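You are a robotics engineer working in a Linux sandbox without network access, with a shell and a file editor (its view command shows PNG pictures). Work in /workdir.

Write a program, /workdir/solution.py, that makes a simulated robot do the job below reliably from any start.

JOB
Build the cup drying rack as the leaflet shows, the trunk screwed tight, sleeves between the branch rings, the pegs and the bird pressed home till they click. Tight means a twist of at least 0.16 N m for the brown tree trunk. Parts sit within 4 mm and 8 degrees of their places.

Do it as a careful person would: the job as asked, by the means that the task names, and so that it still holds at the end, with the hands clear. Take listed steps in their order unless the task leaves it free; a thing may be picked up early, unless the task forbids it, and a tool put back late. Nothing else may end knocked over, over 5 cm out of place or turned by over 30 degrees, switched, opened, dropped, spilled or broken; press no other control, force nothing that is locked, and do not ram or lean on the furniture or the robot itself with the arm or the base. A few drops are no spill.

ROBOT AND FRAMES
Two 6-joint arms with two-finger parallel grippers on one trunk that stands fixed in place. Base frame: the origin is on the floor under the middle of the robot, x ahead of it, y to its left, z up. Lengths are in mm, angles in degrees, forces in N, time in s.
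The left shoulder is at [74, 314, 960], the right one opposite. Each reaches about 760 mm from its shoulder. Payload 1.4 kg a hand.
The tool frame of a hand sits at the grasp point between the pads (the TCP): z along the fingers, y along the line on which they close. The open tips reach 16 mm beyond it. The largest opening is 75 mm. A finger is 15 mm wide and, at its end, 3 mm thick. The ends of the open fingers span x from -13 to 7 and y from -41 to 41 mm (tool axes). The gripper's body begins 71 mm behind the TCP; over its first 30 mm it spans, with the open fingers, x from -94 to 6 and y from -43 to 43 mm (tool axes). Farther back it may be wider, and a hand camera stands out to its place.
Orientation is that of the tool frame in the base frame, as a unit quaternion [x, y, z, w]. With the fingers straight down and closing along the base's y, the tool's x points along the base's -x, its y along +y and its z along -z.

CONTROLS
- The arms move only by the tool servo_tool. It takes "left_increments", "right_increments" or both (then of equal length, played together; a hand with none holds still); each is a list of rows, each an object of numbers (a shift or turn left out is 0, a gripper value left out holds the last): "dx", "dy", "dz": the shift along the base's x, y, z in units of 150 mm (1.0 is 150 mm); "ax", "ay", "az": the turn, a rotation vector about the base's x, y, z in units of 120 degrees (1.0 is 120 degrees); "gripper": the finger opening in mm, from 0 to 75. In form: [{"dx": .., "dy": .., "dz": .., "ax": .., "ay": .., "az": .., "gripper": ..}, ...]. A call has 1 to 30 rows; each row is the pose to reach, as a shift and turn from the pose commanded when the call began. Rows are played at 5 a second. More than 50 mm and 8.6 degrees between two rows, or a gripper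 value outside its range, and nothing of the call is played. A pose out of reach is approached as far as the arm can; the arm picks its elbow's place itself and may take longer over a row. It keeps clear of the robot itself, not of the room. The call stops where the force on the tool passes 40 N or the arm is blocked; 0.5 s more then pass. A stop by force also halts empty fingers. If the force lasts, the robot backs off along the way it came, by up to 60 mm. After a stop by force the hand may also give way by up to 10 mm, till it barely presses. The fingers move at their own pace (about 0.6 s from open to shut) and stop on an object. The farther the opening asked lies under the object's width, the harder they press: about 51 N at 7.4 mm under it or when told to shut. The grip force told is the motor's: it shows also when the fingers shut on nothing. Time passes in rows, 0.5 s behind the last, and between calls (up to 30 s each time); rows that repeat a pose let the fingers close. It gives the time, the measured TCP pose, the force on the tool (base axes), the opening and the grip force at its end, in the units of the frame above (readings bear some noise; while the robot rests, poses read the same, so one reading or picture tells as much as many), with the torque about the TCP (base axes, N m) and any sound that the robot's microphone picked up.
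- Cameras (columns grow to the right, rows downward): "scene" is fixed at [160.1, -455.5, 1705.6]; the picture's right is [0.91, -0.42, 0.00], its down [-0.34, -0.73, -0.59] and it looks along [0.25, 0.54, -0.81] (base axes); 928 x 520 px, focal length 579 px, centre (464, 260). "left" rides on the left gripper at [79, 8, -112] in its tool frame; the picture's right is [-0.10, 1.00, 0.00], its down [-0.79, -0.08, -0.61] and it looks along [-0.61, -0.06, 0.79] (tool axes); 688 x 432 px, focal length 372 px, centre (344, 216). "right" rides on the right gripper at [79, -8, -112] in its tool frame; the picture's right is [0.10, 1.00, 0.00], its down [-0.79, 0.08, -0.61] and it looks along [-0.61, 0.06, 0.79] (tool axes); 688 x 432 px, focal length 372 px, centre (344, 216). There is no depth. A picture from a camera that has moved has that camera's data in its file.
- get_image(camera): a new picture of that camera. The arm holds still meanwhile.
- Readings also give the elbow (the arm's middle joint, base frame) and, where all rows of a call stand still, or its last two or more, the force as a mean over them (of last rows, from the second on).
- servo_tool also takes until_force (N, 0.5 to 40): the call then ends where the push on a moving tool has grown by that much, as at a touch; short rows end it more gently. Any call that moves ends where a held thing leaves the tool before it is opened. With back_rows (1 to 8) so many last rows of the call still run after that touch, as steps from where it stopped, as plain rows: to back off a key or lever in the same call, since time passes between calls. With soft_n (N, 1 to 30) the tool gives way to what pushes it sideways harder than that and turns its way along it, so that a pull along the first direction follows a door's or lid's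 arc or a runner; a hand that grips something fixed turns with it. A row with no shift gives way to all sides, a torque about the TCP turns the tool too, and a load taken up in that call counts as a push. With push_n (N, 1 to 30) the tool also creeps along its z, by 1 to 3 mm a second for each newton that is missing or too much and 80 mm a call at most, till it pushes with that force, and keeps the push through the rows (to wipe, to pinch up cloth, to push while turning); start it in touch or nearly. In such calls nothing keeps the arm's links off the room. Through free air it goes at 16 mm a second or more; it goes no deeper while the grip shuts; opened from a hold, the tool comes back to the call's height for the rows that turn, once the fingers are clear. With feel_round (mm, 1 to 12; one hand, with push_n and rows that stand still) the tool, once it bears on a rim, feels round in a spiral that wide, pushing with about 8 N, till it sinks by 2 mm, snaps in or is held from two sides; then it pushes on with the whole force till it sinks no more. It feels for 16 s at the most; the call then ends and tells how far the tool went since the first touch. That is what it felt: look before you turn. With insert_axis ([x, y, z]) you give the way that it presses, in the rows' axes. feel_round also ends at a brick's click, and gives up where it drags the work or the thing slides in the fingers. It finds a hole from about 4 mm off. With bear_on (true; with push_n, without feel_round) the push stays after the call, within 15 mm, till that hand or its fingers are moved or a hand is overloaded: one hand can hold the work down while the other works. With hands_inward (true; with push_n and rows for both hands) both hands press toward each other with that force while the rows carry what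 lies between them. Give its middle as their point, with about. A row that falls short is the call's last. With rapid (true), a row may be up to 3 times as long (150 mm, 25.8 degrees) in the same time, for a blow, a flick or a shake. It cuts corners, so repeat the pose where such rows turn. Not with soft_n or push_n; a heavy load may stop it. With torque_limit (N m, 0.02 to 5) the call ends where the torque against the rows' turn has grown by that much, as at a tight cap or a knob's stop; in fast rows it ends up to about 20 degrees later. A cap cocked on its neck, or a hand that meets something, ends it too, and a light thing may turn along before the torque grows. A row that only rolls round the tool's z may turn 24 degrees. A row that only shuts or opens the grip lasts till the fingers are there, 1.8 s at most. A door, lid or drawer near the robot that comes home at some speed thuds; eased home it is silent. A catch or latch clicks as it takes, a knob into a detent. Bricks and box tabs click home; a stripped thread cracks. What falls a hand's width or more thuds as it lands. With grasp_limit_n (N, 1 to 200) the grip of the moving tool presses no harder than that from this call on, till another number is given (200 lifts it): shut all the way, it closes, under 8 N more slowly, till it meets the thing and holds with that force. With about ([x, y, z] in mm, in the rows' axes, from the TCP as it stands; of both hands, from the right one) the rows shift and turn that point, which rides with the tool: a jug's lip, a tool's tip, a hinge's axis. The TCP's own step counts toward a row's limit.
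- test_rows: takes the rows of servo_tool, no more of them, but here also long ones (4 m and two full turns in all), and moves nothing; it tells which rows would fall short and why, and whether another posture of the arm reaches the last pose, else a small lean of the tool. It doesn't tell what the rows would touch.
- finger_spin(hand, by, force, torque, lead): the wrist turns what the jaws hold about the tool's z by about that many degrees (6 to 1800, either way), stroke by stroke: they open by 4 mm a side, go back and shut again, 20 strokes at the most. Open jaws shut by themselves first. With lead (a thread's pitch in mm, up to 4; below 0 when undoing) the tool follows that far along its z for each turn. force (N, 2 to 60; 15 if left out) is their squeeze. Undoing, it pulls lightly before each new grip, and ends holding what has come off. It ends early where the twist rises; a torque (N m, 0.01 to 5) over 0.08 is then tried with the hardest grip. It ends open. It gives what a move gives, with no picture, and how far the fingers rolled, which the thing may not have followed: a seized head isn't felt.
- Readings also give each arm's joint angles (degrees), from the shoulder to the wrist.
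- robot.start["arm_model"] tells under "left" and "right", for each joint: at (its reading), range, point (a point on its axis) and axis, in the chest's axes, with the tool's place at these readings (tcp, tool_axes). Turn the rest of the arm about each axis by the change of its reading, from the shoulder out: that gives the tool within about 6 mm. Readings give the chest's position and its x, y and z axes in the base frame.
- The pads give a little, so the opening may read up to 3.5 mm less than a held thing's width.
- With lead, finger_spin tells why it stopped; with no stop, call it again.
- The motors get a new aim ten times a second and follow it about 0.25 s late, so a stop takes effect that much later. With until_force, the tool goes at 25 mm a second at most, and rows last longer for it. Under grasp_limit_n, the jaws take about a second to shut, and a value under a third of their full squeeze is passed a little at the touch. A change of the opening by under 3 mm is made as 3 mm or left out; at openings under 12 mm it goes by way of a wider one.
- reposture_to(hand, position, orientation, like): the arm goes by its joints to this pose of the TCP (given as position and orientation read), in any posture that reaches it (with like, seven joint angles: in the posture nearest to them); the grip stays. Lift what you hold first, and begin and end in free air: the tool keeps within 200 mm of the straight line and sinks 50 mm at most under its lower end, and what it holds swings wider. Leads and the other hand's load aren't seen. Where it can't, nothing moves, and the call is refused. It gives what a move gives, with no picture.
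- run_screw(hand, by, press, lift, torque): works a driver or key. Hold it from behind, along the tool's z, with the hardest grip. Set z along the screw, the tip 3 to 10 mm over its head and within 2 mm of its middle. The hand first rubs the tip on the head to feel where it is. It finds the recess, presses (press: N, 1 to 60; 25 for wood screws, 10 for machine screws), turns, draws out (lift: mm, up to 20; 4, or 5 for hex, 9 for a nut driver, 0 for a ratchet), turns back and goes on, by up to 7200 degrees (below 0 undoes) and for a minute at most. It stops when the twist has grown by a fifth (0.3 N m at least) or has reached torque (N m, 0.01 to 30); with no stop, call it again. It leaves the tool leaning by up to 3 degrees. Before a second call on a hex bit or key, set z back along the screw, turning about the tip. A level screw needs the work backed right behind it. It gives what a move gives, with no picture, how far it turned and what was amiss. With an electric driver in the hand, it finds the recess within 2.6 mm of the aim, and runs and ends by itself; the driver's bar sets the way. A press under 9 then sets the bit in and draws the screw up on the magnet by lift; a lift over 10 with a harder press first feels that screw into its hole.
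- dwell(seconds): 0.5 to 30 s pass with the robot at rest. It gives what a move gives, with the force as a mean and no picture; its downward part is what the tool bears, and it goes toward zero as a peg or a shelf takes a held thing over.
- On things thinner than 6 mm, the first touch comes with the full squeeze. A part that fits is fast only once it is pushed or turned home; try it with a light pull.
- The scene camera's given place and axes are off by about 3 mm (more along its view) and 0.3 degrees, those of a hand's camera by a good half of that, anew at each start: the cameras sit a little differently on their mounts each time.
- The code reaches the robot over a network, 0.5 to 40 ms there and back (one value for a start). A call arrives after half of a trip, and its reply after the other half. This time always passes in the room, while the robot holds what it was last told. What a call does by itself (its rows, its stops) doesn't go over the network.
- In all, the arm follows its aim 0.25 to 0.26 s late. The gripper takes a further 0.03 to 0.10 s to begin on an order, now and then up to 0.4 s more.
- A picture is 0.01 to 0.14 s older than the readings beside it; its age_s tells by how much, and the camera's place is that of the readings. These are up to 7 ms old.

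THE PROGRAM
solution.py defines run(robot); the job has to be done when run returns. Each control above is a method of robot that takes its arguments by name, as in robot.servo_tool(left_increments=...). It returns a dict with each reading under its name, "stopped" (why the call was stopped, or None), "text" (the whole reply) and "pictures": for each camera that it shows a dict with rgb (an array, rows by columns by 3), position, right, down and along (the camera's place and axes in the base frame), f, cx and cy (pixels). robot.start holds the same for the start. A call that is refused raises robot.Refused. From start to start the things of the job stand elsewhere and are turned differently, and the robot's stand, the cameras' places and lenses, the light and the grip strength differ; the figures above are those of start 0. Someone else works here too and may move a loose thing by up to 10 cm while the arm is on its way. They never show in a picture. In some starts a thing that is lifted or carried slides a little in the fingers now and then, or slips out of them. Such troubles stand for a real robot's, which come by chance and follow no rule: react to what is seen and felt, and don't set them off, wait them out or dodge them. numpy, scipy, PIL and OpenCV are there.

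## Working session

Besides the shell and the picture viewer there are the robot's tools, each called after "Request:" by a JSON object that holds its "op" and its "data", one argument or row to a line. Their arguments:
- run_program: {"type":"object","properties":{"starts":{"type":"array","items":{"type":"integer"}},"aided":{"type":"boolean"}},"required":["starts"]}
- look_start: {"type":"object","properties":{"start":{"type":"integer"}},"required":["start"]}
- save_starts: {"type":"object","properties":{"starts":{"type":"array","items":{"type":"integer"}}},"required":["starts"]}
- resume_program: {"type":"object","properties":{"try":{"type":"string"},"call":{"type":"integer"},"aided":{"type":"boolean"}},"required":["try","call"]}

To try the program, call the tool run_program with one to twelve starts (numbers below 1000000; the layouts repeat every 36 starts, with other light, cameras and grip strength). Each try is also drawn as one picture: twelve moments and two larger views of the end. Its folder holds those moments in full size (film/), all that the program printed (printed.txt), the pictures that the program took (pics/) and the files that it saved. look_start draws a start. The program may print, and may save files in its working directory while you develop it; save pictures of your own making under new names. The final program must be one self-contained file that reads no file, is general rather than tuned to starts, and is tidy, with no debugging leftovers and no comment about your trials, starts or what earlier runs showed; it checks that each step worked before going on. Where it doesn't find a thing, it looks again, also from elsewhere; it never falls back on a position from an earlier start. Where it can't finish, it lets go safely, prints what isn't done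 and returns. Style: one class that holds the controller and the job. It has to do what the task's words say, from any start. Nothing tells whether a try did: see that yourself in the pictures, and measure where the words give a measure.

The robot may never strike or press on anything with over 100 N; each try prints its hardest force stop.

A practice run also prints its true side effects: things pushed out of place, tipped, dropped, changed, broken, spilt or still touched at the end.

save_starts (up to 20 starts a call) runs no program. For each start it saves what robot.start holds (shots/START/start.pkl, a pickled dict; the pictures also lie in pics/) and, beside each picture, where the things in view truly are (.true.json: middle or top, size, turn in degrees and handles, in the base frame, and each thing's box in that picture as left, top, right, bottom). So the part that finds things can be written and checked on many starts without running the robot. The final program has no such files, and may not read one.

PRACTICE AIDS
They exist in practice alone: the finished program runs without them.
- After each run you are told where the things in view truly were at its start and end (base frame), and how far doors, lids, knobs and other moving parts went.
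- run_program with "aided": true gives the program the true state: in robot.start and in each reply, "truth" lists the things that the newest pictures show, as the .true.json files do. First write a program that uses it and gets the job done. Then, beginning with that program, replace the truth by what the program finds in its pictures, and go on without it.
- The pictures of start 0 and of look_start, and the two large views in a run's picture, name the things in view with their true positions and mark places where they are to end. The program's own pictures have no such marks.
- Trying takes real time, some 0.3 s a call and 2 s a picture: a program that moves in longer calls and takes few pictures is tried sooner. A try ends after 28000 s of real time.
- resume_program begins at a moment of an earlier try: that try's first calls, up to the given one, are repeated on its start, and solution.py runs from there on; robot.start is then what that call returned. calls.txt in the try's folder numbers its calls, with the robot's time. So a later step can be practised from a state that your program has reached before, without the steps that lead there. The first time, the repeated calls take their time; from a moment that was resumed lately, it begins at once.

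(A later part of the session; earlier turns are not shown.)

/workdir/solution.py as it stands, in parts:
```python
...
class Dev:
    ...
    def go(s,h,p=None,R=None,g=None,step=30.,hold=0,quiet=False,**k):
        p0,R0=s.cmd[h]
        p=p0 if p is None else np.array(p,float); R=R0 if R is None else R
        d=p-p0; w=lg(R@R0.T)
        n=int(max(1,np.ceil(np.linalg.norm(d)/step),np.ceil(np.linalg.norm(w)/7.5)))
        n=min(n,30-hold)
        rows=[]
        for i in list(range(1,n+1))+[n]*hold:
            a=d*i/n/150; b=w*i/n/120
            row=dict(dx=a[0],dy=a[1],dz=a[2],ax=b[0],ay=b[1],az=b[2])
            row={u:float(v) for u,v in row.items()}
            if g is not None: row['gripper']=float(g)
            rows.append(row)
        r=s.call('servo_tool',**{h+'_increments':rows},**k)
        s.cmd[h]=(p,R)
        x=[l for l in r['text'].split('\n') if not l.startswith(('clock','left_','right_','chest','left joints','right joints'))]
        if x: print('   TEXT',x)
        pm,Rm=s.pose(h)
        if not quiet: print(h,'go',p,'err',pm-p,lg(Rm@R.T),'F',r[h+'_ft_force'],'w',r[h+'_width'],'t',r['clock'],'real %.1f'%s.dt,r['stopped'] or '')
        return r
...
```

```bash
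cd /workdir; cat > dev/geo.py <<'E'
"""Builds the cup drying rack with two soft arms, guided by the cameras on the hands."""
from types import SimpleNamespace

import cv2
import numpy as np
from scipy.optimize import least_squares
from scipy.spatial.transform import Rotation

# ---------------------------------------------------------------- rigid motions (mm, degrees)

X, Y, Z = np.eye(3)


def shift(x=0.0, y=0.0, z=0.0):
    """Translation; the arguments may be arrays."""
    x, y, z = np.broadcast_arrays(x, y, z)
    pose = np.tile(np.eye(4), x.shape + (1, 1))
    pose[..., :3, 3] = np.stack([x, y, z], -1)
    return pose


def turn(axis, angle):
    """Rotation about the x (0), y (1) or z (2) axis; the angle may be an array."""
    angle = np.radians(angle)
    i, j = (axis + 1) % 3, (axis + 2) % 3
    pose = np.tile(np.eye(4), np.shape(angle) + (1, 1))
    pose[..., i, i] = pose[..., j, j] = np.cos(angle)
    pose[..., j, i] = np.sin(angle)
    pose[..., i, j] = -np.sin(angle)
    return pose


def to_pose(vector):
    """Pose from a shift and a rotation vector."""
    vector = np.asarray(vector, float)
    pose = shift(*np.moveaxis(vector[..., :3], -1, 0))
    pose[..., :3, :3] = Rotation.from_rotvec(vector[..., 3:], degrees=True).as_matrix()
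    return pose


def to_vector(pose):
    spin = Rotation.from_matrix(pose[..., :3, :3]).as_rotvec(degrees=True)
    return np.concatenate([pose[..., :3, 3], spin], -1)


def apply(pose, points):
    points = np.asarray(points, float)
    if points.ndim == 1:
        return pose[..., :3, :3] @ points + pose[..., :3, 3]
    return points @ np.swapaxes(pose[..., :3, :3], -1, -2) + pose[..., None, :3, 3]


inv = np.linalg.inv
norm = np.linalg.norm


def wrap(angle, period=360.0):
    return (angle + period / 2) % period - period / 2


def yaw_of(pose):
    return np.degrees(np.arctan2(pose[..., 1, 0], pose[..., 0, 0]))


def lean_of(pose):
    return np.degrees(np.arccos(np.clip(pose[..., 2, 2], -1, 1)))


def upright(pose):
    """The pose with its lean taken out."""
    return shift(*pose[:3, 3]) @ turn(2, yaw_of(pose))


def hand_down(yaw, tilt=0.0):
    """Fingers down, the camera behind them as seen along the yaw, the tips tilted ahead."""
    return turn(2, yaw) @ turn(1, 180.0 - np.asarray(tilt, float))


def between(first, last, fractions):
    """Poses on the straight way from one pose to another."""
    fractions = np.asarray(fractions, float)[:, None]
    step = to_vector(inv(first) @ last)
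    return first @ to_pose(fractions * step)


# ---------------------------------------------------------------- the arms

HANDS = ("left", "right")
ARM_FOOT = {"left": np.array([60.0, 300.0, 960.0]), "right": np.array([60.0, -300.0, 960.0])}
SHOULDER, UPPER_ARM, FOREARM, FOREARM_BEND, WRIST = 20.0, 264.0, 252.24, 13.76, 74.0
TCP_OFFSET = np.array([44.0, 0.0, 166.3])
JOINT_LOW = np.array([-148.0, -88.0, 20.0, -88.0, -88.0, -118.0])
JOINT_HIGH = np.array([148.0, 118.0, 175.0, 88.0, 88.0, 118.0])


def forward(hand, joints):
    """Tool pose for joint angles: swing, shoulder, elbow, wrist pitch, wrist yaw, roll."""
    swing, shoulder, elbow, pitch, yaw, roll = np.moveaxis(np.asarray(joints, float), -1, 0)
    return (shift(*ARM_FOOT[hand]) @ turn(2, swing) @ shift(SHOULDER)
            @ turn(1, shoulder) @ shift(z=UPPER_ARM)
            @ turn(1, elbow - FOREARM_BEND) @ shift(z=FOREARM)
            @ turn(1, pitch + FOREARM_BEND) @ shift(z=WRIST)
            @ turn(0, yaw) @ turn(2, roll) @ shift(*TCP_OFFSET))


def inverse(hand, pose):
    """Joint angles for a tool pose; beyond the reach the elbow angle falls under its limit."""
    wrist = apply(pose, -TCP_OFFSET) - ARM_FOOT[hand]
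    swing = np.degrees(np.arctan2(wrist[..., 1], wrist[..., 0]))
    rot = (turn(2, -swing) @ pose)[..., :3, :3]
    yaw = -np.arcsin(np.clip(rot[..., 1, 2], -1, 1))
    total = np.arctan2(rot[..., 0, 2], rot[..., 2, 2]) % (2 * np.pi)
    roll = np.arctan2(rot[..., 1, 0], rot[..., 1, 1])
    out = np.hypot(wrist[..., 0], wrist[..., 1]) - SHOULDER - WRIST * np.sin(total)
    up = wrist[..., 2] - WRIST * np.cos(total)
    cosine = (out ** 2 + up ** 2 - UPPER_ARM ** 2 - FOREARM ** 2) / (2 * UPPER_ARM * FOREARM)
    bend = np.arccos(np.clip(cosine, -1, 1)) - np.maximum(cosine - 1, 0)
    shoulder = np.arctan2(out, up) - np.arctan2(FOREARM * np.sin(bend), UPPER_ARM + FOREARM * np.cos(bend))
    shoulder, bend, total, yaw, roll = map(np.degrees, (shoulder, bend, total, yaw, roll))
    elbow = bend + FOREARM_BEND
    return np.stack([swing, shoulder, elbow, total - shoulder - elbow, yaw, roll], -1)


def joint_room(joints):
    """Degrees left to the nearest joint limit."""
    return np.minimum(joints - JOINT_LOW, JOINT_HIGH - joints).min(-1)


def jacobian(hand, joints, point=(0.0, 0.0, 0.0)):
    """Shift (mm) and turn (degrees) of a point of the tool per degree of each joint."""
    poses = forward(hand, np.vstack([joints, joints + 0.01 * np.eye(6)]))
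    places = apply(poses, point)
    spins = to_vector(poses[1:] @ inv(poses[0]))[:, 3:]
    return np.hstack([places[1:] - places[0], spins]).T / 0.01
E
python3 - <<'E'
import sys,pickle; sys.path.insert(0,'/workdir/dev')
from geo import *
np.set_printoptions(precision=2,suppress=True,linewidth=200)
L=pickle.load(open('runs/006_start4/log.pkl','rb'))
for i in (0,8,16,22):
  r=L[i]['read']
  for h in HANDS:
    T=np.eye(4); T[:3,3]=r[h+'_position']; T[:3,:3]=Rotation.from_quat(r[h+'_orientation']).as_matrix()
    q=inverse(h,T); print(h,q,r[h+'_joint angles'],np.abs(forward(h,q)-T).max())
# camera mounts from all starts
for h in HANDS:
  V=[]
  for s in range(36):
    d=pickle.load(open(f'shots/{s}/start.pkl','rb')); p=d['pictures'][h]
    T=np.eye(4); T[:3,3]=d[h+'_position']; T[:3,:3]=Rotation.from_quat(d[h+'_orientation']).as_matrix()
    C=np.eye(4); C[:3,3]=p['position']; C[:3,:3]=Rotation.from_matrix(np.array([p['right'],p['down'],p['along']]).T).as_matrix()
    V.append(to_vector(inv(T)@C))
  print(h,np.mean(V,0),np.std(V,0))
E
```

```text
left [ -8.89  -0.86 102.01  72.3   33.57  78.79] [8.9, -0.8, 0.0, 102.0, 72.3, 56.5, -78.7] 5.684341886080802e-14
right [37.21 26.75 75.99 76.62 -0.09 36.41] [37.2, 26.7, 0.0, 76.1, 76.5, 89.9, 36.4] 1.1368683772161603e-13
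left [ -8.83  -0.85 102.09  72.38  33.6   78.73] [8.8, -0.9, 0.0, 102.1, 72.3, 56.4, -78.7] 5.684341886080802e-14
right [ 45.98  28.72  74.62  78.02  -0.16 -42.56] [46.0, 28.6, 0.0, 74.8, 77.9, 89.9, -42.5] 1.1368683772161603e-13
left [ -8.8   -0.9  102.21  72.38  33.53  78.61] [8.7, -0.9, 0.0, 102.3, 72.3, 56.4, -78.8] 5.684341886080802e-14
right [ 35.24  16.01  91.93  73.62  -0.08 116.48] [35.2, 16.0, 0.0, 92.0, 73.6, 89.9, 116.5] 3.410605131648481e-13
left [18.81  5.39 94.6  79.05  1.07 20.17] [-18.8, 5.4, 0.0, 94.6, 79.0, 88.9, -20.2] 1.1368683772161603e-13
right [37.76 28.71 85.94 66.28 -0.08 31.11] [37.7, 28.7, 0.0, 85.9, 66.3, 89.9, 31.1] 1.1368683772161603e-13
left [  78.85    7.64 -112.22  -28.46  -31.36   91.79] [0.56 0.78 0.15 0.09 0.08 0.07]
right [  79.16   -7.73 -113.02  -30.57  -27.75   81.13] [0.63 0.52 0.28 0.07 0.06 0.06]
```

```bash
cd /workdir; cat > dev/shapes.py <<'E'


# ---------------------------------------------------------------- shapes, as unions of convex solids

def circle(radius, z=0.0, x=0.0, y=0.0, count=36):
    angle = np.arange(count) * 2 * np.pi / count
    return np.column_stack([x + radius * np.cos(angle), y + radius * np.sin(angle), np.full(count, float(z))])


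def lathe(*profile):
    """Convex solid of revolution from (height, radius) pairs."""
    return np.vstack([circle(radius, z) for z, radius in profile])


def ball(centre, radius, count=140):
    k = np.arange(count) + 0.5
    z = 1 - 2 * k / count
    ring = np.sqrt(1 - z * z)
    return np.asarray(centre) + 1.012 * np.asarray(radius) * np.column_stack(
        [ring * np.cos(2.39996 * k), ring * np.sin(2.39996 * k), z])


def wire(points, radius):
    return [np.vstack([ball(a, radius, 90), ball(b, radius, 90)]) for a, b in zip(points, points[1:])]


def box(xs, ys, zs):
    return np.array([(x, y, z) for x in xs for y in ys for z in zs], float)


def rim(radius, z=0.0, x=0.0, y=0.0, count=20):
    """Edge of a hole: points, and directions that lead from the material into the hole."""
    return np.hstack([circle(radius, z, x, y, count), -circle(1.0, count=count)])


def ledge(first, last, outward, count):
    return np.hstack([np.linspace(first, last, count), np.tile(outward, (count, 1))])


def model(colour, solids=(), marks=()):
    return SimpleNamespace(colour=colour, solids=list(solids), marks=np.vstack([np.empty((0, 6)), *marks]))


def peg_model(colour, length, pin=11.0, pin_r=4.0, collar_r=7.5, collar=2.0, r=6.0):
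    return model(colour, [lathe((0, pin_r - 0.8), (1.2, pin_r), (pin, pin_r)),
                          lathe((pin, collar_r), (pin + collar, collar_r), (pin + collar + 1.5, r)),
                          np.vstack([circle(r, pin), ball((0, 0, length - r), r)])])


def trunk_model(foot_r=14.0, grip=12.0, cone_r=11.0, shoulder=75.0, r=6.0, top=155.0):
    return model("brown", [lathe((0, foot_r), (grip, foot_r), (shoulder, cone_r)),
                           lathe((shoulder, r), (top - 1.5, r), (top, r - 1.5))])


def ring_model(colour, reach, elbow=0.7, hub_r=12.0, hub=10.0, root_z=5.0, elbow_z=9.0, tip_z=22.0, r=3.0, tip_r=4.0, hole=6.5):
    solids = [lathe((0, hub_r), (hub, hub_r))]
    for angle in (45, 135, 225, 315):
        path = apply(turn(2, angle), [(hub_r - 1, 0, root_z), (elbow * reach, 0, elbow_z), (reach, 0, tip_z)])
        solids += wire(path, r) + [ball(path[-1], tip_r)]
    return model(colour, solids, [rim(hole, hub)])


def tube_model(colour, r, height, hole):
    return model(colour, [lathe((0, r), (height, r))], [rim(hole, height, count=30)])


def hoop_model(r=3.2, bend=20.0, top=65.0, half=6.0, length=10.0, low=58.0, high=71.0):
    angle = np.radians(np.arange(0, 91, 22.5))
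    side = [(0, 35, r)] + [(0, 35 - bend + bend * np.cos(a), top - bend + bend * np.sin(a)) for a in angle]
    path = np.array(side + [(0, -y, z) for _, y, z in side[::-1]])
    return model("white", wire(path, r) + [box((-half, half), (-length, length), (low, high))])


def bird_model(r=11.0, skirt=14.0, body_z=18.0, body_x=11.0, body_h=10.0, head_x=-3.0, head_z=32.0, head_r=7.0,
               tail_x=19.0, tail_z=26.0, tail_w=3.0):
    return model("red", [np.vstack([lathe((0, r), (skirt, r)), ball((0, 0, body_z), (body_x, r, body_h))]),
                         ball((head_x, 0, head_z), head_r),
                         np.vstack([box((8,), (-tail_w, tail_w), (body_z - 2, body_z + 4)),
                                    box((tail_x,), (-tail_w, tail_w), (tail_z - 2, tail_z + 1))])])


# The base: origin in the middle of its top, x towards the pegs.
BASE_HALF = np.array([133.0, 88.0])
BASE_THICK = 20.0
STUD = np.array([14.0, 36.0, 0.0])
WELL = np.array([14.0, -48.0, 0.0])
PEG_HOLES = {kind: [np.array([x, y, 0.0]) for y in (60.0, 20.0, -20.0, -60.0)]
             for kind, x in (("yellow", 70.0), ("teal", 112.0))}
HOOP_PLACES = [np.array([x, 0.0, 0.0]) for x in (-31.0, -58.0, -85.0, -112.0)]
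BASE = model("lawn", marks=(
    [rim(9.8, 0, x, y) for holes in PEG_HOLES.values() for x, y, _ in holes]
    + [rim(3.1, 0, x, y, 12) for x, _, _ in HOOP_PLACES for y in (-35, 35)]
    + [rim(20.5, 0, WELL[0], WELL[1], 40)]
    + [ledge((-124, 85 * s, 0), (124, 85 * s, 0), (0, s, 0), 50) for s in (-1, 1)]
    + [ledge((130 * s, -79, 0), (130 * s, 79, 0), (s, 0, 0), 34) for s in (-1, 1)]))

# A finger's cross sections: z, x from, x to, inner and outer y beyond half the opening.
FINGER = np.array([(16, -6, 6, 0, 3), (0, -17, 7, 0, 6), (-30, -45, 7.5, 1, 14), (-55, -92, 8, 2, 27),
                   (-68, -94, 8, 2, 27)], float)


def hand_solids(width):
    """Fingers and gripper body in the tool frame."""
    solids = [box((-94, 9), (-45, 45), (-95, -62))]
    for side in (-1, 1):
        cuts = [box(xs, side * (width / 2 + ys), (z,)) for z, xs, ys in zip(FINGER[:, 0], FINGER[:, 1:3], FINGER[:, 3:])]
        solids += [np.vstack(pair) for pair in zip(cuts, cuts[1:])]
    return solids
E
cat > dev/vis.py <<'E'


# ---------------------------------------------------------------- pictures

# hue, half width of the hue band (degrees), least saturation
COLOURS = {"lawn": (90, 22, 0.22), "yellow": (48, 11, 0.50), "teal": (178, 24, 0.40), "green": (118, 20, 0.40),
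           "orange": (29, 13, 0.55), "brown": (32, 14, 0.52), "pink": (338, 20, 0.22), "red": (2, 14, 0.55),
           "blue": (211, 16, 0.45), "purple": (274, 24, 0.25)}


def ramp(value, low, high):
    return np.clip((value - low) / (high - low), 0, 1)


def likeness(rgb, colour):
    """How much each pixel of a float picture looks like a named colour, from 0 to 1."""
    hue, saturation, value = np.moveaxis(cv2.cvtColor(rgb, cv2.COLOR_RGB2HSV), -1, 0)
    if colour == "white":
        return ramp(saturation, 0.40, 0.25) * ramp(value, 50, 80)
    if colour == "black":
        return ramp(value, 120, 80)
    middle, width, least = COLOURS[colour]
    return (ramp(np.abs(wrap(hue - middle)), width + 4, width - 4)
            * ramp(saturation, least - 0.08, least + 0.08) * ramp(value, 22, 42))


def make_view(picture, pose):
    rgb = cv2.GaussianBlur(np.asarray(picture["rgb"], np.float32), (0, 0), 0.7)
    return SimpleNamespace(rgb=rgb, pose=pose, f=picture["f"], centre=np.array([picture["cx"], picture["cy"]]) - 0.5,
                           hidden=np.zeros(rgb.shape[:2], np.uint8))


def pixels(view, seen):
    """Pixels of points that are given in the camera's frame."""
    return view.centre + view.f * seen[..., :2] / np.maximum(seen[..., 2:], 5.0)


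def project(view, points):
    return pixels(view, apply(inv(view.pose), points))


def on_level(view, pixel, z):
    """Where the rays through pixels meet the level at height z."""
    pixel = np.asarray(pixel, float)
    ray = np.concatenate([(pixel - view.centre) / view.f, np.ones(pixel.shape[:-1] + (1,))], -1) @ view.pose[:3, :3].T
    return view.pose[:3, 3] + ray * (z - view.pose[2, 3]) / np.minimum(ray[..., 2:], -1e-3)


def paint(view, solids, pose, grow=0):
    """Mask of the pixels that solids cover."""
    mask = np.zeros(view.rgb.shape[:2], np.uint8)
    to_camera = inv(view.pose) @ pose
    for solid in solids:
        seen = apply(to_camera, solid)
        if seen[:, 2].max() > 10:
            cv2.fillConvexPoly(mask, cv2.convexHull(np.round(8 * pixels(view, seen)).astype(np.int32)), 1, shift=3)
    return cv2.dilate(mask, np.ones((2 * grow + 1, 2 * grow + 1), np.uint8)) if grow else mask


def pick_out(mask, pixel, outside):
    col, row = np.round(pixel).astype(int).T
    inside = (col >= 2) & (row >= 2) & (col < mask.shape[1] - 2) & (row < mask.shape[0] - 2)
    return np.where(inside, mask[np.where(inside, row, 0), np.where(inside, col, 0)], outside)


def outline(view, shape, pose, hidden):
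    """The visible edges of a shape: points in its own frame, and their outward directions in the picture."""
    to_camera = inv(view.pose) @ pose
    points, normals = [np.empty((0, 3))], [np.empty((0, 2))]
    for solid in shape.solids:
        seen = apply(to_camera, solid)
        if seen[:, 2].min() < 15:
            continue
        flat = pixels(view, seen)
        hull = cv2.convexHull(flat.astype(np.float32), returnPoints=False).ravel()
        following = np.roll(hull, -1)
        side = flat[following] - flat[hull]
        length = norm(side, axis=1) + 1e-9
        ends = np.cumsum(length)
        along = np.arange(1.0, ends[-1], max(2.5, ends[-1] / 200))
        k = np.searchsorted(ends, along)
        part = (1 - (ends[k] - along) / length[k])[:, None]
        points.append(solid[hull[k]] * (1 - part) + solid[following[k]] * part)
        normals.append(np.column_stack([side[k, 1], -side[k, 0]]) / length[k, None])
    points, normals = np.vstack(points), np.vstack(normals)
    if shape.solids:
        free = pick_out(paint(view, shape.solids, pose), pixels(view, apply(to_camera, points)) + 2.2 * normals, 1) == 0
        points, normals = points[free], normals[free]
    if len(shape.marks):
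        spots, ways = shape.marks[:, :3], shape.marks[:, 3:]
        flat = pixels(view, apply(to_camera, spots))
        side = pixels(view, apply(to_camera, spots + 0.1 * np.cross(Z, ways))) - flat
        across = np.column_stack([side[:, 1], -side[:, 0]]) / (norm(side, axis=1, keepdims=True) + 1e-9)
        across *= np.sign(((pixels(view, apply(to_camera, spots + 0.1 * ways)) - flat) * across).sum(1))[:, None]
        points, normals = np.vstack([points, spots]), np.vstack([normals, across])
    seen = apply(to_camera, points)
    free = (pick_out(hidden, pixels(view, seen), 1) == 0) & (seen[:, 2] > 15)
    return points[free], normals[free]


def find_edges(view, flat, normals, reach, colour, keep=4):
    """The likeliest edges of a colour along each normal: their offsets in pixels and their weights."""
    steps = np.arange(-reach - 3, reach + 3.01, 0.5)
    grid = (flat[:, None] + steps[None, :, None] * normals[:, None]).astype(np.float32)
    side = np.column_stack([normals[:, 1], -normals[:, 0]]).astype(np.float32)[:, None]
    rgb = sum(cv2.remap(view.rgb, grid + k * side, None, cv2.INTER_LINEAR, borderMode=cv2.BORDER_REPLICATE)
              for k in (-1, 0, 1)) / 3
    like = likeness(rgb, colour)
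    change = norm(rgb[:, 4:] - rgb[:, :-4], axis=-1)
    before, here, after = change[:, 3:-5], change[:, 4:-4], change[:, 5:-3]
    contrast = here / (rgb[:, 6:-6].mean(-1) + 25)
    inner, outer = np.maximum(like[:, 1:-11], like[:, 3:-9]), like[:, 11:-1]
    weight = ((here >= before) & (here > after)) * contrast ** 2 / (contrast ** 2 + 0.09 ** 2) * inner
    weight *= 1 - (0.0 if colour == "white" else 0.5) * outer
    offset = steps[6:-6] + 0.25 * (before - after) / np.minimum(before - 2 * here + after, -1e-6)
    best = np.argsort(-weight, axis=1)[:, :keep]
    return np.take_along_axis(offset, best, 1), np.take_along_axis(weight, best, 1)


def spread(shifts, turns, about=(0.0, 0.0, 0.0)):
    """Factor of the covariance of a pose: standard shifts, and standard turns about a point."""
    factor = np.diag(np.concatenate([np.broadcast_to(shifts, 3), np.broadcast_to(turns, 3)]).astype(float))
    factor[:3, 3:] = np.cross(about, np.radians(factor[3:, 3:]).T).T
    return factor


def fit(view, shape, pose, doubt, hidden=None, draws=1500):
    """Moves a shape, within the doubt about its pose, till its outline lies on the picture's edges.

    Gives the pose, the share of the outline that found an edge, the number of such points and the doubt left.
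    """
    hidden = view.hidden if hidden is None else hidden
    state, size = np.zeros(doubt.shape[1]), doubt.shape[1]
    result = SimpleNamespace(pose=pose, share=0.0, count=0, doubt=doubt)
    for stage, widths in enumerate(((2.0, 1.5), (1.5, 1.0, 0.8), (0.8, 0.6, 0.6))):
        now = pose @ to_pose(doubt @ state)
        points, normals = outline(view, shape, now, hidden)
        if len(points) < 12:
            return result
        nearby = inv(view.pose) @ pose @ to_pose((state + 0.01 * np.vstack([np.zeros(size), np.eye(size)])) @ doubt.T)
        flats = pixels(view, apply(nearby, points))
        slope = ((flats[1:] - flats[0]) * normals).sum(-1).T / 0.01
        range_px = np.median(norm(slope, axis=1))
        reach = int(np.clip(3 * range_px, 4, 30)) if stage == 0 else 4
        offset, weight = find_edges(view, flats[0], normals, reach, shape.colour, 6 if stage == 0 else 3)
        step = np.zeros(size)
        if stage == 0 and range_px > 0.7:
            some = slice(None, None, 1 + len(points) // 160)
            scale, dice = 1.2, np.random.default_rng(0)
            for width in (max(1.5, range_px / 3), max(1.2, range_px / 7)):
                trials = step + scale * dice.standard_normal((draws, size))
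                trials[0] = step
                miss = (trials @ slope[some].T)[..., None] - offset[some]
                score = (weight[some] * np.exp(-0.5 * (miss / width) ** 2)).max(-1).mean(-1)
                step, scale = trials[np.argmax(score - 0.004 * (trials ** 2).sum(1))], 0.35
        for width in widths:
            miss = offset - (slope @ step)[:, None]
            trust = weight * np.exp(-0.25 * (miss / width) ** 2)
            best = np.arange(len(miss)), trust.argmax(1)
            weights = trust[best] * min(1.0, 150 / len(points))
            normal = slope.T @ (slope * weights[:, None]) + np.eye(size)
            step = np.linalg.solve(normal, slope.T @ (weights * offset[best]) - state)
        state = state + step
    found = (weight * (np.abs(offset - (slope @ step)[:, None]) < 1.2)).max(1) > 0.3
    return SimpleNamespace(pose=pose @ to_pose(doubt @ state), share=found.mean(), count=int(found.sum()),
                           doubt=doubt @ np.linalg.cholesky(inv(normal)))


def blobs(view, colour, least=12):
    """Masks and centres of the patches of a colour, the largest first."""
    mask = ((likeness(view.rgb, colour) > 0.5) & (view.hidden == 0)).astype(np.uint8)
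    count, labels, stats, centres = cv2.connectedComponentsWithStats(mask)
    order = [k for k in np.argsort(-stats[:, cv2.CC_STAT_AREA]) if k and stats[k, cv2.CC_STAT_AREA] >= least]
    return [SimpleNamespace(mask=labels == k, centre=centres[k], area=stats[k, cv2.CC_STAT_AREA]) for k in order[:30]]
E
cat > dev/dbg.py <<'E'


np.set_printoptions(precision=2, suppress=True, linewidth=200)
def overlay(view, items, scale=2, crop=None, hidden=None):
    im = cv2.resize(np.clip(view.rgb, 0, 255).astype('u1')[:, :, ::-1], None, fx=scale, fy=scale, interpolation=cv2.INTER_CUBIC).copy()
    allp = []
    for shape, pose in items:
        P, N = outline(view, shape, pose, view.hidden if hidden is None else hidden)
        if not len(P): continue
        f = project(view, apply(pose, P)); allp.append(f)
        o, w = find_edges(view, f, N, 3, shape.colour, 3)
        ok = (w * (abs(o) < 1.2)).max(1) > .3
        for u, k in zip((f + .5) * scale, ok):
            cv2.circle(im, (int(u[0]), int(u[1])), 1 if scale > 2 else 0, (255, 0, 255) if k else (0, 0, 255), -1)
    if crop and allp:
        c = (np.vstack(allp).min(0) + np.vstack(allp).max(0)) / 2 * scale
        im = cv2.getRectSubPix(im, crop, (float(int(c[0])), float(int(c[1]))))
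    return im
def tile(ims, cols, name='/workdir/z.png'):
    ims = list(ims)
    while len(ims) % cols: ims.append(np.zeros_like(ims[0]))
    cv2.imwrite(name, np.vstack([np.hstack(ims[i:i + cols]) for i in range(0, len(ims), cols)]))
E
cat > dev/t1.py <<'E'
import pickle,time
for f in ('geo','shapes','vis','dbg'): exec(open(f'/workdir/dev/{f}.py').read())
L=pickle.load(open('runs/005_start0/log.pkl','rb'))
OFF={'left':np.array([-.54,-.38,.61,-1.4,-.32,2.41]),'right':np.array([1.19,-1.43,2.07,-3.95,.7,-1.01])}
MO={'left':[-.57,.45,-.31],'right':[2.97,0,1.29]}
def view_of(l):
    h=l['cam']; r=l['read']; p=l['pic']
    T=np.eye(4); T[:3,3]=r[h+'_position']; T[:3,:3]=Rotation.from_quat(r[h+'_orientation']).as_matrix()
    C=np.eye(4); C[:3,3]=p['position']; C[:3,:3]=Rotation.from_matrix(np.array([p['right'],p['down'],p['along']]).T).as_matrix()
    Tt=forward(h,inverse(h,T)+OFF[h]); v=make_view(p,Tt@shift(*MO[h])@inv(T)@C); v.tool=Tt
    v.hidden=paint(v,hand_solids(r[h+'_width']),Tt,3); return v
if __name__=='__main__':
  B=shift(470,69,765)@turn(2,145); ims=[]
  for i in (0,2,6,33,47,49):
    v=view_of(L[i]); t=time.time(); r=fit(v,BASE,B,spread(3,1.,apply(inv(B),v.pose[:3,3]))); print(i,to_vector(inv(B)@r.pose),r.share,r.count,norm(r.doubt,axis=1),time.time()-t)
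    v.rgb[cv2.morphologyEx(v.hidden,cv2.MORPH_GRADIENT,np.ones((2,2)))>0]=255
    ims.append(overlay(v,[(BASE,r.pose)],1))
  tile(ims,3)
E
python3 dev/t1.py
```

```text
0 [-0.22  0.6  -1.15  0.1  -0.27 -0.11] 1.0 448 [0.35 0.16 0.51 0.25 0.16 0.09] 0.09566283226013184
2 [ 2.6  -0.05  0.13  0.24 -0.52  0.17] 0.9828767123287672 287 [0.11 0.15 0.31 0.26 0.18 0.08] 0.05728602409362793
6 [-0.02  1.03  0.67  0.03 -0.08 -0.23] 1.0 305 [0.14 0.1  0.23 0.19 0.11 0.07] 0.06190371513366699
33 [-1.57  0.27  1.04  0.1   0.12 -0.05] 0.9920634920634921 375 [0.14 0.35 0.5  0.2  0.19 0.12] 0.054146528244018555
47 [ 0.23  0.47 -1.38  0.08 -0.21 -0.03] 0.9767441860465116 336 [0.14 0.52 0.52 0.19 0.15 0.12] 0.049028635025024414
49 [ 0.23  0.38 -0.88  0.07 -0.2  -0.01] 1.0 314 [0.13 0.48 0.5  0.17 0.18 0.12] 0.0719304084777832
```

View /workdir/z.png

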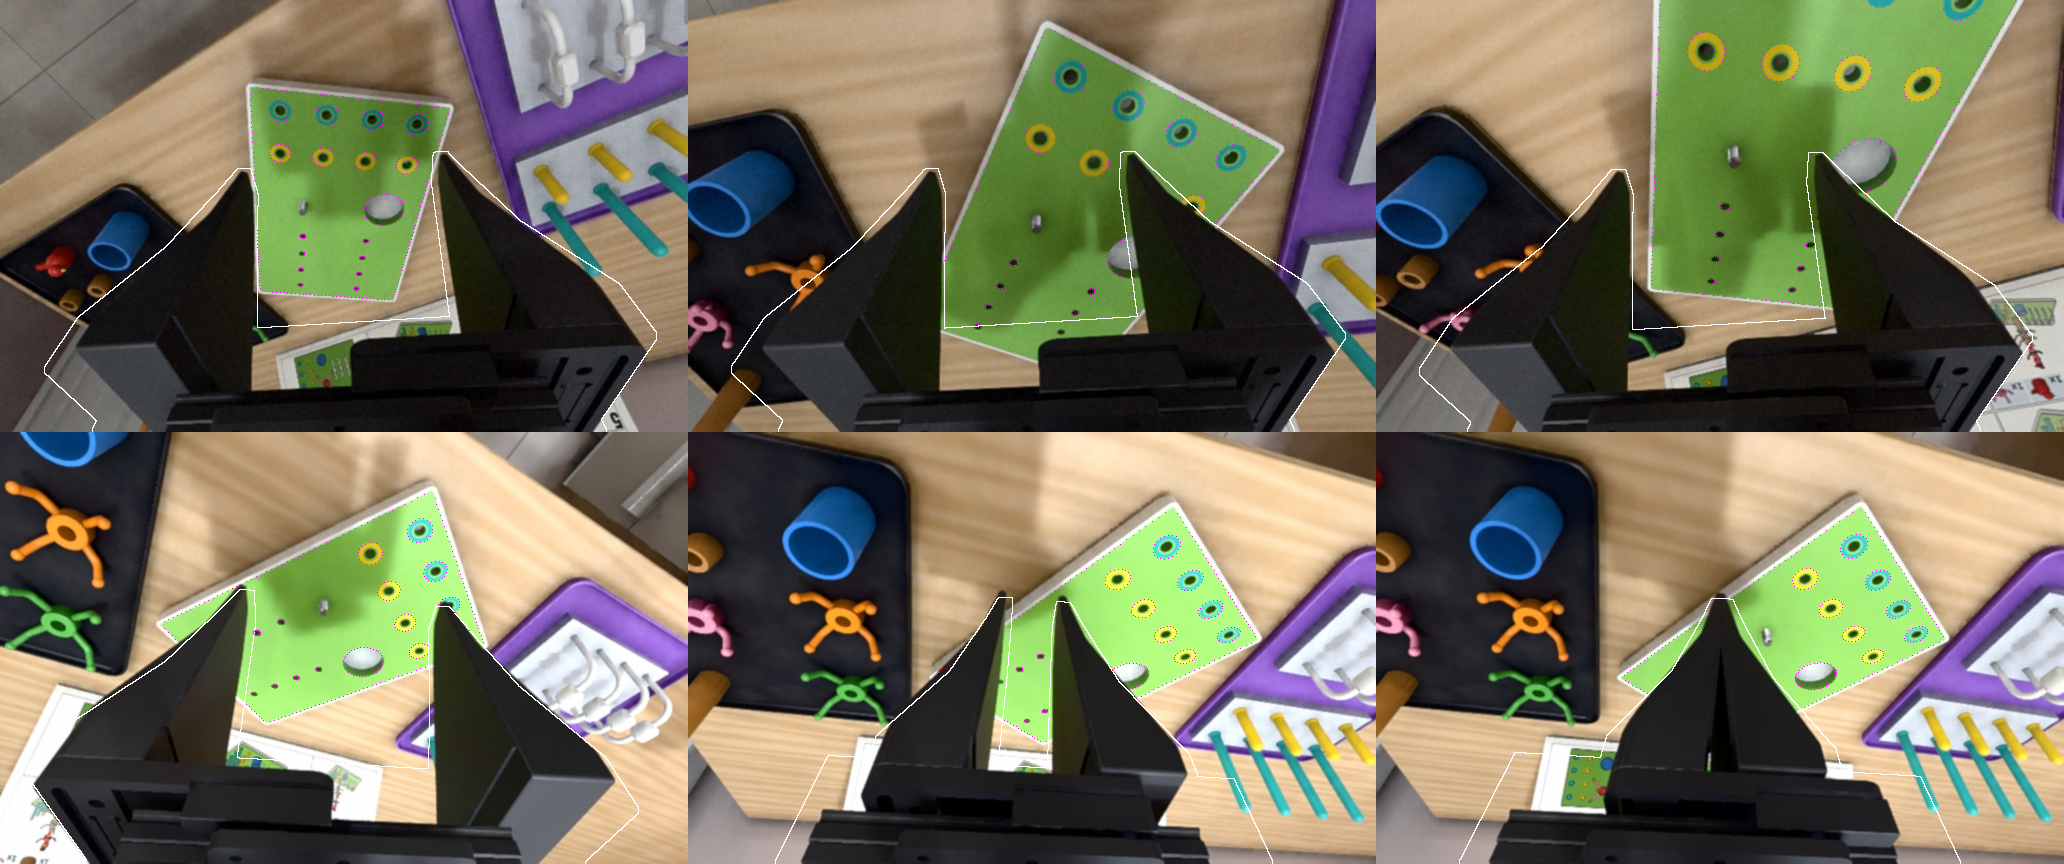

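```bash
cd /workdir; cat > dev/core0.py <<'E'


def top_down(view, values, z, xs, ys):
    """A map of picture values on the level z; 0 where that is hidden or out of view."""
    grid = np.stack([*np.meshgrid(xs, ys), np.full((len(ys), len(xs)), z)], -1)
    flat = project(view, grid).astype(np.float32)
    return cv2.remap(np.where(view.hidden, 0, values).astype(np.float32), flat, None, cv2.INTER_LINEAR)


def best_rectangle(chart, xs, ys, half, yaws):
    """The place and yaw at which a rectangle covers the largest sum of a map."""
    cell, best = xs[1] - xs[0], (-np.inf, None)
    span = np.arange(-int(norm(half) / cell) - 1, int(norm(half) / cell) + 2) * cell
    grid = np.stack([*np.meshgrid(span, span), np.zeros((len(span),) * 2)], -1)
    for yaw in yaws:
        inside = ramp(half - np.abs(apply(turn(2, -yaw), grid)[..., :2]), -cell / 2, cell / 2).prod(-1)
        _, score, _, (col, row) = cv2.minMaxLoc(cv2.filter2D(chart, -1, inside, borderType=cv2.BORDER_CONSTANT))
        if score > best[0]:
            best = score, shift(xs[col], ys[row]) @ turn(2, yaw)
    return best[0] * cell ** 2 / (4 * half.prod()), best[1]


TABLE = 745.0
FRICTION_LAG = np.array([0.35, 1.45, 0.7, 1.25, 1.1, 0.7])


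class RackBuilder:
    def __init__(self, robot):
        self.robot = robot
        self.arms = {hand: SimpleNamespace(offset=np.zeros(6), lag=FRICTION_LAG.copy(), grip=75.0, synced=np.ones(6, bool)) for hand in HANDS}
        self.reply = robot.start
        self.read(robot.start)
        for hand, arm in self.arms.items():
            picture = robot.start["pictures"][hand]
            camera = shift(*picture["position"])
            camera[:3, :3] = Rotation.from_matrix(np.column_stack([picture[k] for k in ("right", "down", "along")])).as_matrix()
            arm.mount = inv(forward(hand, arm.read)) @ camera
            arm.aim = arm.read.copy()
        self.base = None

    def read(self, reply):
        self.reply = reply
        for hand, arm in self.arms.items():
            pose = shift(*reply[hand + "_position"])
            pose[:3, :3] = Rotation.from_quat(reply[hand + "_orientation"]).as_matrix()
            arm.read = inverse(hand, pose)
            arm.width = reply[hand + "_width"]
        self.news = " ".join([line for line in reply["text"].split("\n") if not line.startswith(("clock", "left_", "right_", "chest", "left joints", "right joints"))])
        if self.news and reply is not self.robot.start: print("      NEWS", self.news)

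    def joints(self, hand):
        return self.arms[hand].read + self.arms[hand].offset

    def tool(self, hand):
        return forward(hand, self.joints(hand))

    def send(self, hand, aims, grip=None, **options):
        arm = self.arms[hand]
        arm.grip = arm.grip if grip is None else grip
        start, poses = forward(hand, arm.aim), forward(hand, aims)
        shifts = (poses[:, :3, 3] - start[:3, 3]) / 150
        turns = to_vector(poses @ inv(start))[:, 3:] / 120
        rows = [dict(zip(("dx", "dy", "dz", "ax", "ay", "az", "gripper"), map(float, (*a, *b, arm.grip)))) for a, b in zip(shifts, turns)]
        if grip is None:
            for row in rows: del row["gripper"]
        self.read(self.robot.servo_tool(**{hand + "_increments": rows}, **options))
        arm.aim = np.array(aims[-1])
        whole = not self.reply["stopped"] and "out of reach" not in self.news
        if not whole or options.keys() - {"grasp_limit_n"}:
            arm.aim = arm.read + np.clip(arm.aim - arm.read, -arm.lag, arm.lag)
            arm.synced[:] = False
        return whole

    def follow(self, hand, path, pace=25.0, grip=None, hold=1, free=True, **options):
        """Leads the joints along a path; each aim runs ahead of its joint by the lag that friction causes."""
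        arm = self.arms[hand]
        path = np.vstack([arm.read, np.atleast_2d(path) - arm.offset])
        aims, way, anchor = [arm.aim], np.zeros(6), arm.read
        slack = np.clip(arm.aim - arm.read, -arm.lag, arm.lag) * 0.6
        for first, last in zip(path, path[1:]):
            moving = np.abs(last - anchor) > 0.06
            way = np.where(moving, np.sign(last - anchor), way)
            anchor = np.where(moving, last, anchor)
            slack = np.where(way != 0, way * arm.lag, slack)
            step = to_vector(inv(forward(hand, first)) @ forward(hand, last))
            count = int(np.ceil(max(norm(step[:3]) / pace, norm(step[3:]) / min(6.5, pace / 3), 1e-6)))
            for k in range(1, count + 1):
                aim = first + (last - first) * k / count + slack
                jump = to_vector(inv(forward(hand, aims[-1])) @ forward(hand, aim))
                parts = int(np.ceil(max(norm(jump[:3]) / 45, norm(jump[3:]) / 8, 1e-6)))
                aims += list(np.linspace(aims[-1], aim, parts + 1)[1:])
        aims = np.clip(aims[1:] + aims[-1:] * hold, JOINT_LOW + 0.3, JOINT_HIGH - 0.3)
        before = arm.read
        for k in range(0, len(aims), 30):
            if not self.send(hand, aims[k:k + 30], grip, **options):
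                return False
        if free:
            moved = (np.abs(arm.read - before) > 0.4) & (way != 0)
            error = arm.read + way * arm.lag - arm.aim
            self.lastinfo = (way * moved, arm.aim - arm.read)
            arm.lag -= 0.12 * np.clip(error * way, -1, 1) * (moved & arm.synced)
            arm.aim = arm.aim + error * moved * np.where(arm.synced, 0.25, 1.0)
            arm.synced |= moved
        return True

    def glide(self, hand, pose, pace=12.0, **options):
        now = self.tool(hand)
        count = 1 + int(norm(pose[:3, 3] - now[:3, 3]) / 25)
        return self.follow(hand, inverse(hand, between(now, pose, np.arange(1, count + 1) / count)), pace, **options)

    def swing(self, hand, pose, **options):
        q = inverse(hand, pose)
        if joint_room(q) < 1: print("UNREACHABLE", q)
        return self.follow(hand, q, 30.0, **options)

    def look(self, hand):
        arm = self.arms[hand]
        tool = self.tool(hand)
        view = make_view(self.robot.get_image(camera=hand)["pictures"][hand], tool @ arm.mount)
        view.hand, view.read, view.tool, view.width = hand, arm.read, tool, arm.width
        view.hidden = paint(view, hand_solids(arm.width), tool, 5)
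        return view

    def search_base(self, view, wobble=(0.0,)):
        xs, ys = np.arange(120, 760, 6.0), np.arange(-330, 380, 6.0)
        lawn = likeness(view.rgb, "lawn")
        trials = []
        for pitch in wobble:
            for roll in wobble:
                guess = SimpleNamespace(**{**vars(view), "pose": view.pose @ turn(0, pitch) @ turn(1, roll)})
                chart = top_down(guess, 1.5 * lawn - 0.5, TABLE + BASE_THICK, xs, ys)
                cover, pose = best_rectangle(chart, xs, ys, BASE_HALF - 3, np.arange(0, 180, 6))
                outside = np.maximum(chart, 0).sum() * 36 / (4 * (BASE_HALF - 3).prod()) - cover
                trials.append((cover - outside, view.pose @ inv(guess.pose) @ shift(z=TABLE + BASE_THICK) @ pose))
        trials.sort(key=lambda trial: -trial[0])
        fits = [fit(view, BASE, pose @ turn(2, flip), spread(5, (1.5, 1.5, 2.5)), draws=3000) for _, pose in trials[:3] for flip in (0, 180)]
        best = max(fits, key=lambda found: found.share)
        best = fit(view, BASE, best.pose, spread(2, 1))
        print("   search base", [round(f.share, 2) for f in fits], best.share, best.count, to_vector(best.pose))
        return best if best.share > 0.8 and best.count > 120 else None

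    def solve_offsets(self, sights):
        def misfit(values):
            base = shift(*values[:3]) @ turn(2, values[3])
            errors = [values[4:].reshape(2, 9) / [0.7, 0.8, 1.0, 2.0, 1.5, 2.0, 1.2, 1.2, 1.2], [(values[2] - TABLE - BASE_THICK) / 1.0]]
            for hand, joints, seen in sights:
                own = values[4:].reshape(2, 9)[HANDS.index(hand)]
                camera = forward(hand, joints + own[:6]) @ shift(*own[6:]) @ mounts[hand]
                errors.append(to_vector(inv(base @ inv(seen)) @ camera) / [1, 1, 1, 0.2, 0.2, 0.2])
            return np.concatenate([np.ravel(e) for e in errors])
        mounts = {hand: arm.mount for hand, arm in self.arms.items()}
        start = np.concatenate([self.base[:3, 3], [yaw_of(self.base)], np.zeros(18)])
        result = least_squares(misfit, start, loss="soft_l1", f_scale=1.5)
        values = result.x
        self.base = shift(*values[:3]) @ turn(2, values[3])
        for hand, own in zip(HANDS, values[4:].reshape(2, 9)):
            self.arms[hand].offset = own[:6]
        print("   calib", values[:4], values[4:13], values[13:], "rms", result.fun[19:].reshape(-1, 6).std(0))
        return values[4:].reshape(2, 9)[:, 6:]

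    def see_base(self, view, scale=1.0):
        found = fit(view, BASE, self.base, spread(3 * scale, 0.8 * scale, apply(inv(self.base), view.pose[:3, 3])))
        return found if found.share > 0.7 and found.count > 60 else None

    def park(self, hand):
        side = 1 if hand == "left" else -1
        self.swing(hand, shift(300, side * 450, 1000) @ hand_down(side * 30, 5))

    def calibrate(self):
        sights = []
        for hand in ("right", "left"):
            side = 1 if hand == "left" else -1
            self.park(HANDS[1 - HANDS.index(hand)])
            self.swing(hand, shift(310, side * 20 + 20, 990) @ hand_down(-side * 10, 0), grip=75)
            view = self.look(hand)
            found = self.search_base(view, (-4, -2, 0, 2, 4))
            if self.base is None: self.base = upright(found.pose)
            sights.append((hand, view.read, inv(view.pose) @ found.pose)); self.solve_offsets(sights)
            for yaw, tilt, back, height in ((50, 0, 70, 150), (-40, 0, 90, 130), (0, 20, 60, 160), (0, -10, 60, 100)):
                place = self.base[:3, 3]
                out = place[:2] - ARM_FOOT[hand][:2]
                yaw += np.degrees(np.arctan2(out[1], out[0]))
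                pose = shift(*place) @ turn(2, yaw) @ shift(-back, 0, height) @ hand_down(0, tilt)
                while joint_room(inverse(hand, pose)) < 4:
                    pose = shift(*(-10 * out / norm(out)), -2) @ pose
                self.swing(hand, pose)
                print("   err", to_vector(inv(pose) @ self.tool(hand)), self.arms[hand].lag)
                view = self.look(hand)
                found = self.see_base(view, 2)
                if found:
                    sights.append((hand, view.read, inv(view.pose) @ found.pose)); shifts = self.solve_offsets(sights)
            self.swing(hand, shift(320, side * 150, 980) @ hand_down(-side * 10, 0))
        for hand, own in zip(HANDS, shifts):
            self.arms[hand].mount = shift(*own) @ self.arms[hand].mount
E
cat > dev/e4.py <<'E'
import pickle
LOG=[]
def snap(B,h,tag):
    v=B.look(h); v.tag=tag; v.base=B.base; v.truth=B.reply.get('truth')
    w=SimpleNamespace(**vars(v)); w.rgb=w.rgb.astype('f2'); LOG.append(w); pickle.dump(LOG,open('views.pkl','wb')); return v
def run(robot):
    B=RackBuilder(robot); B.calibrate(); B.park('left')
    def side(h,p,yaw,tilt,back,dz,tag):
        T=shift(*p)@turn(2,yaw)@shift(-back,0,dz)@hand_down(0,tilt)
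        B.swing(h,shift(z=50)@T); B.glide(h,T,hold=2); print(tag,to_vector(inv(T)@B.tool(h))); snap(B,h,tag); B.glide(h,shift(z=50)@T)
    h='right'
    side(h,(278,-214,749),30,0,0,85,'holder')
    side(h,(368,-241,749),-10,0,0,40,'orange')
    side(h,(368,-241,749),80,25,0,45,'orange')
    side(h,(469,-283,749),-2,0,-10,45,'green')
    side(h,(469,-283,749),-30,35,20,50,'green')
    side(h,(370,-363,749),-10,0,0,40,'pink')
    side(h,(370,-363,749),-100,30,0,45,'pink')
    side(h,(306,-326,749),-90,25,0,55,'sleeve')
    side(h,(250,-325,749),-90,35,10,60,'bird')
    side(h,(250,-325,749),0,0,0,60,'bird')
    side(h,(250,-325,749),80,35,10,60,'bird')
    side(h,(470,-420,749),-30,35,70,80,'trunk')
    side(h,(470,-420,749),-10,20,70,130,'trunk')
    B.park('right'); h='left'
    side(h,(408,185,749),0,20,20,90,'pegs')
    side(h,(408,185,749),45,35,50,50,'pegs')
    side(h,(300,270,749),-8,0,0,100,'hoops')
    side(h,(292,217,749),70,35,40,60,'hoops')
    side(h,(309,336,749),-98,35,40,60,'hoops')
    side(h,(370,260,749),-8,-10,60,220,'tray')
    side(h,(374,38,765),-40,35,20,25,'stud')
    side(h,(374,-46,765),-40,10,0,35,'well')
    side(h,(430,60,765),-40,0,0,25,'holes')
E
cat dev/geo.py dev/shapes.py dev/vis.py dev/core0.py dev/dbg.py dev/e4.py > solution.py
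```

```text
(no output)
```

Request:
{"op": "run_program", "data": {
  "starts": [4],
  "aided": true
}}

```text
start 4: the program ran to its end; ended at 197 s after 114 calls; force stops 0; side effects: none; picture: runs/007_start4/film.png
truly, at the start (base frame, mm): green rack base middle [360.0, 2.0, 763.0], turned -2.0 degrees; white plate hoop middle [309.0, 336.0, 784.0], turned -98.0 degrees; white plate hoop middle [304.0, 297.0, 784.0], turned -98.0 degrees; white plate hoop middle [298.0, 257.0, 784.0], turned -98.0 degrees; white plate hoop middle [292.0, 217.0, 784.0], turned -98.0 degrees; blue spoon holder middle [278.0, -214.0, 775.0], turned 80.0 degrees; large green branch ring middle [469.0, -283.0, 762.0], turned 178.0 degrees; brown trunk sleeve middle [306.0, -326.0, 759.0], turned 80.0 degrees; medium orange branch ring middle [368.0, -241.0, 762.0], turned 80.0 degrees; brown trunk sleeve middle [296.0, -380.0, 759.0], turned 80.0 degrees; small pink branch ring middle [370.0, -363.0, 762.0], turned 80.0 degrees; short yellow peg middle [430.0, 333.0, 780.0], turned 82.0 degrees; short yellow peg middle [423.0, 284.0, 780.0], turned 82.0 degrees; short yellow peg middle [416.0, 235.0, 780.0], turned 82.0 degrees; short yellow peg middle [408.0, 185.0, 780.0], turned 82.0 degrees; tall teal peg middle [480.0, 326.0, 803.0], turned 82.0 degrees
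truly, at the end (base frame, mm): green rack base middle [360.0, 2.0, 763.0], turned -2.0 degrees; white plate hoop middle [309.0, 336.0, 784.0], turned -98.0 degrees; white plate hoop middle [304.0, 297.0, 784.0], turned -98.0 degrees; white plate hoop middle [298.0, 257.0, 784.0], turned -98.0 degrees; white plate hoop middle [292.0, 217.0, 784.0], turned -98.0 degrees; blue spoon holder middle [278.0, -214.0, 775.0], turned 80.0 degrees; large green branch ring middle [469.0, -283.0, 762.0], turned 178.0 degrees; brown trunk sleeve middle [306.0, -326.0, 759.0], turned 80.0 degrees; medium orange branch ring middle [368.0, -241.0, 762.0], turned 80.0 degrees; brown trunk sleeve middle [296.0, -380.0, 759.0], turned 80.0 degrees; small pink branch ring middle [370.0, -363.0, 762.0], turned 80.0 degrees; short yellow peg middle [430.0, 333.0, 780.0], turned 82.0 degrees; short yellow peg middle [423.0, 284.0, 780.0], turned 82.0 degrees; short yellow peg middle [416.0, 235.0, 780.0], turned 82.0 degrees; short yellow peg middle [408.0, 185.0, 780.0], turned 82.0 degrees; tall teal peg middle [458.0, 178.0, 803.0], turned 82.0 degrees
0.41 0.88 0.53]
   search base [np.float64(1.0), np.float64(0.34), np.float64(1.0), np.float64(0.35), np.float64(1.0), np.float64(0.34)] 1.0 371 [353.81  14.41 762.29   0.34   2.56   3.64]
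   calib [366.53   3.45 765.5   -1.47] [-1.05 -0.   -0.57 -1.57 -1.45  4.02 -0.13 -0.29 -0.1 ] [ 1.8   0.26  0.15 -2.3   3.78 -0.09 -2.51  1.02  0.21] rms [0.55 0.67 0.67 0.39 0.86 0.45]
   err [-0.43  0.77 -0.45 -0.16 -0.18  0.36] [0.31 1.36 0.66 1.14 1.12 0.81]
   calib [366.05   3.9  765.68  -1.45] [-0.84  0.06 -0.78 -1.2  -1.76  4.07 -0.21 -1.03  0.09] [ 1.89  0.25  0.13 -2.27  3.78 -0.03 -2.52  1.08  0.19] rms [0.56 0.82 0.68 0.37 1.23 0.55]
   err [-1.36  0.63  1.7  -0.01  0.06 -0.72] [0.32 1.42 0.7  1.13 1.13 0.9 ]
   calib [366.94   3.08 765.59  -1.66] [-0.76  0.02 -0.58 -1.25 -1.68  4.35 -0.85 -2.36  0.  ] [ 1.73  0.27  0.12 -2.28  3.78  0.01 -2.53  1.11  0.19] rms [0.52 0.73 0.61 0.5  1.16 0.56]
   err [-1.88  0.66 -1.39  0.53 -0.25  0.15] [0.36 1.41 0.75 1.15 1.13 0.96]
   calib [367.27   3.57 765.52  -2.11] [-0.64  0.02 -0.41 -1.36 -1.77  4.92 -0.6  -2.12 -0.45] [ 1.72  0.39 -0.03 -2.25  3.79  0.44 -2.64  1.46  0.13] rms [0.59 0.82 0.57 0.64 1.1  0.73]
   err [ 0.93  0.93  2.88 -0.29  0.18 -0.36] [0.36 1.42 0.84 1.21 1.09 0.92]
   calib [367.35   3.95 765.69  -2.43] [-0.55  0.02 -0.42 -1.42 -1.67  5.33 -0.76 -1.84 -0.73] [ 1.73  0.45 -0.15 -2.19  3.81  0.77 -2.71  1.72  0.07] rms [0.7  0.89 0.59 0.74 1.02 0.82]
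holder [ 1.34  0.03  3.02 -0.12  0.55  0.  ]
orange [ 0.03  0.98  0.64 -0.11  0.12  0.24]
orange [ 1.61  1.72  2.06 -0.64  0.14 -0.02]
green [-1.39  1.47 -1.43 -0.05 -0.28  0.09]
green [ 0.93 -1.39  0.54  0.26  0.12  0.35]
pink [-0.46  0.04  0.28 -0.01 -0.21 -0.1 ]
pink [ 0.6  -0.71  0.25  0.17 -0.14 -0.03]
sleeve [-0.44 -1.83  1.4   0.4  -0.27 -0.31]
bird [-0.07 -0.4   1.8   0.48 -0.34  0.07]
bird [ 0.84 -0.72  0.13 -0.1   0.25 -0.34]
bird [-0.26  1.27  0.96 -0.97 -0.32  0.04]
trunk [-0.97  1.86  0.11 -0.06 -0.01 -0.11]
trunk [-0.76 -0.21  0.36 -0.05 -0.16 -0.14]
pegs [1.82 0.3  0.46 0.07 0.32 0.06]
pegs [-0.2  -0.1   0.81 -0.2  -0.05 -0.37]
hoops [ 1.12 -1.52  0.29  0.27  0.29  0.32]
hoops [ 0.36  3.08  0.85 -0.24 -0.22  4.44]
UNREACHABLE [ 27.08  18.08 114.56  69.28  27.99 130.61]
hoops [ -2.06  -6.78   0.33   0.4   -0.12 -10.05]
UNREACHABLE [-7.38 14.82 81.47 93.71 -0.11  0.61]
tray [-0.61 -0.17 -0.61 -0.1  -0.08 -0.35]
stud [ 0.4  -0.12  0.88  0.04 -0.15  0.23]
well [-2.11 -0.21 -2.86  0.28 -0.53 -0.11]
holes [-1.78 -0.22 -1.76 -0.06 -0.25  0.23]
```

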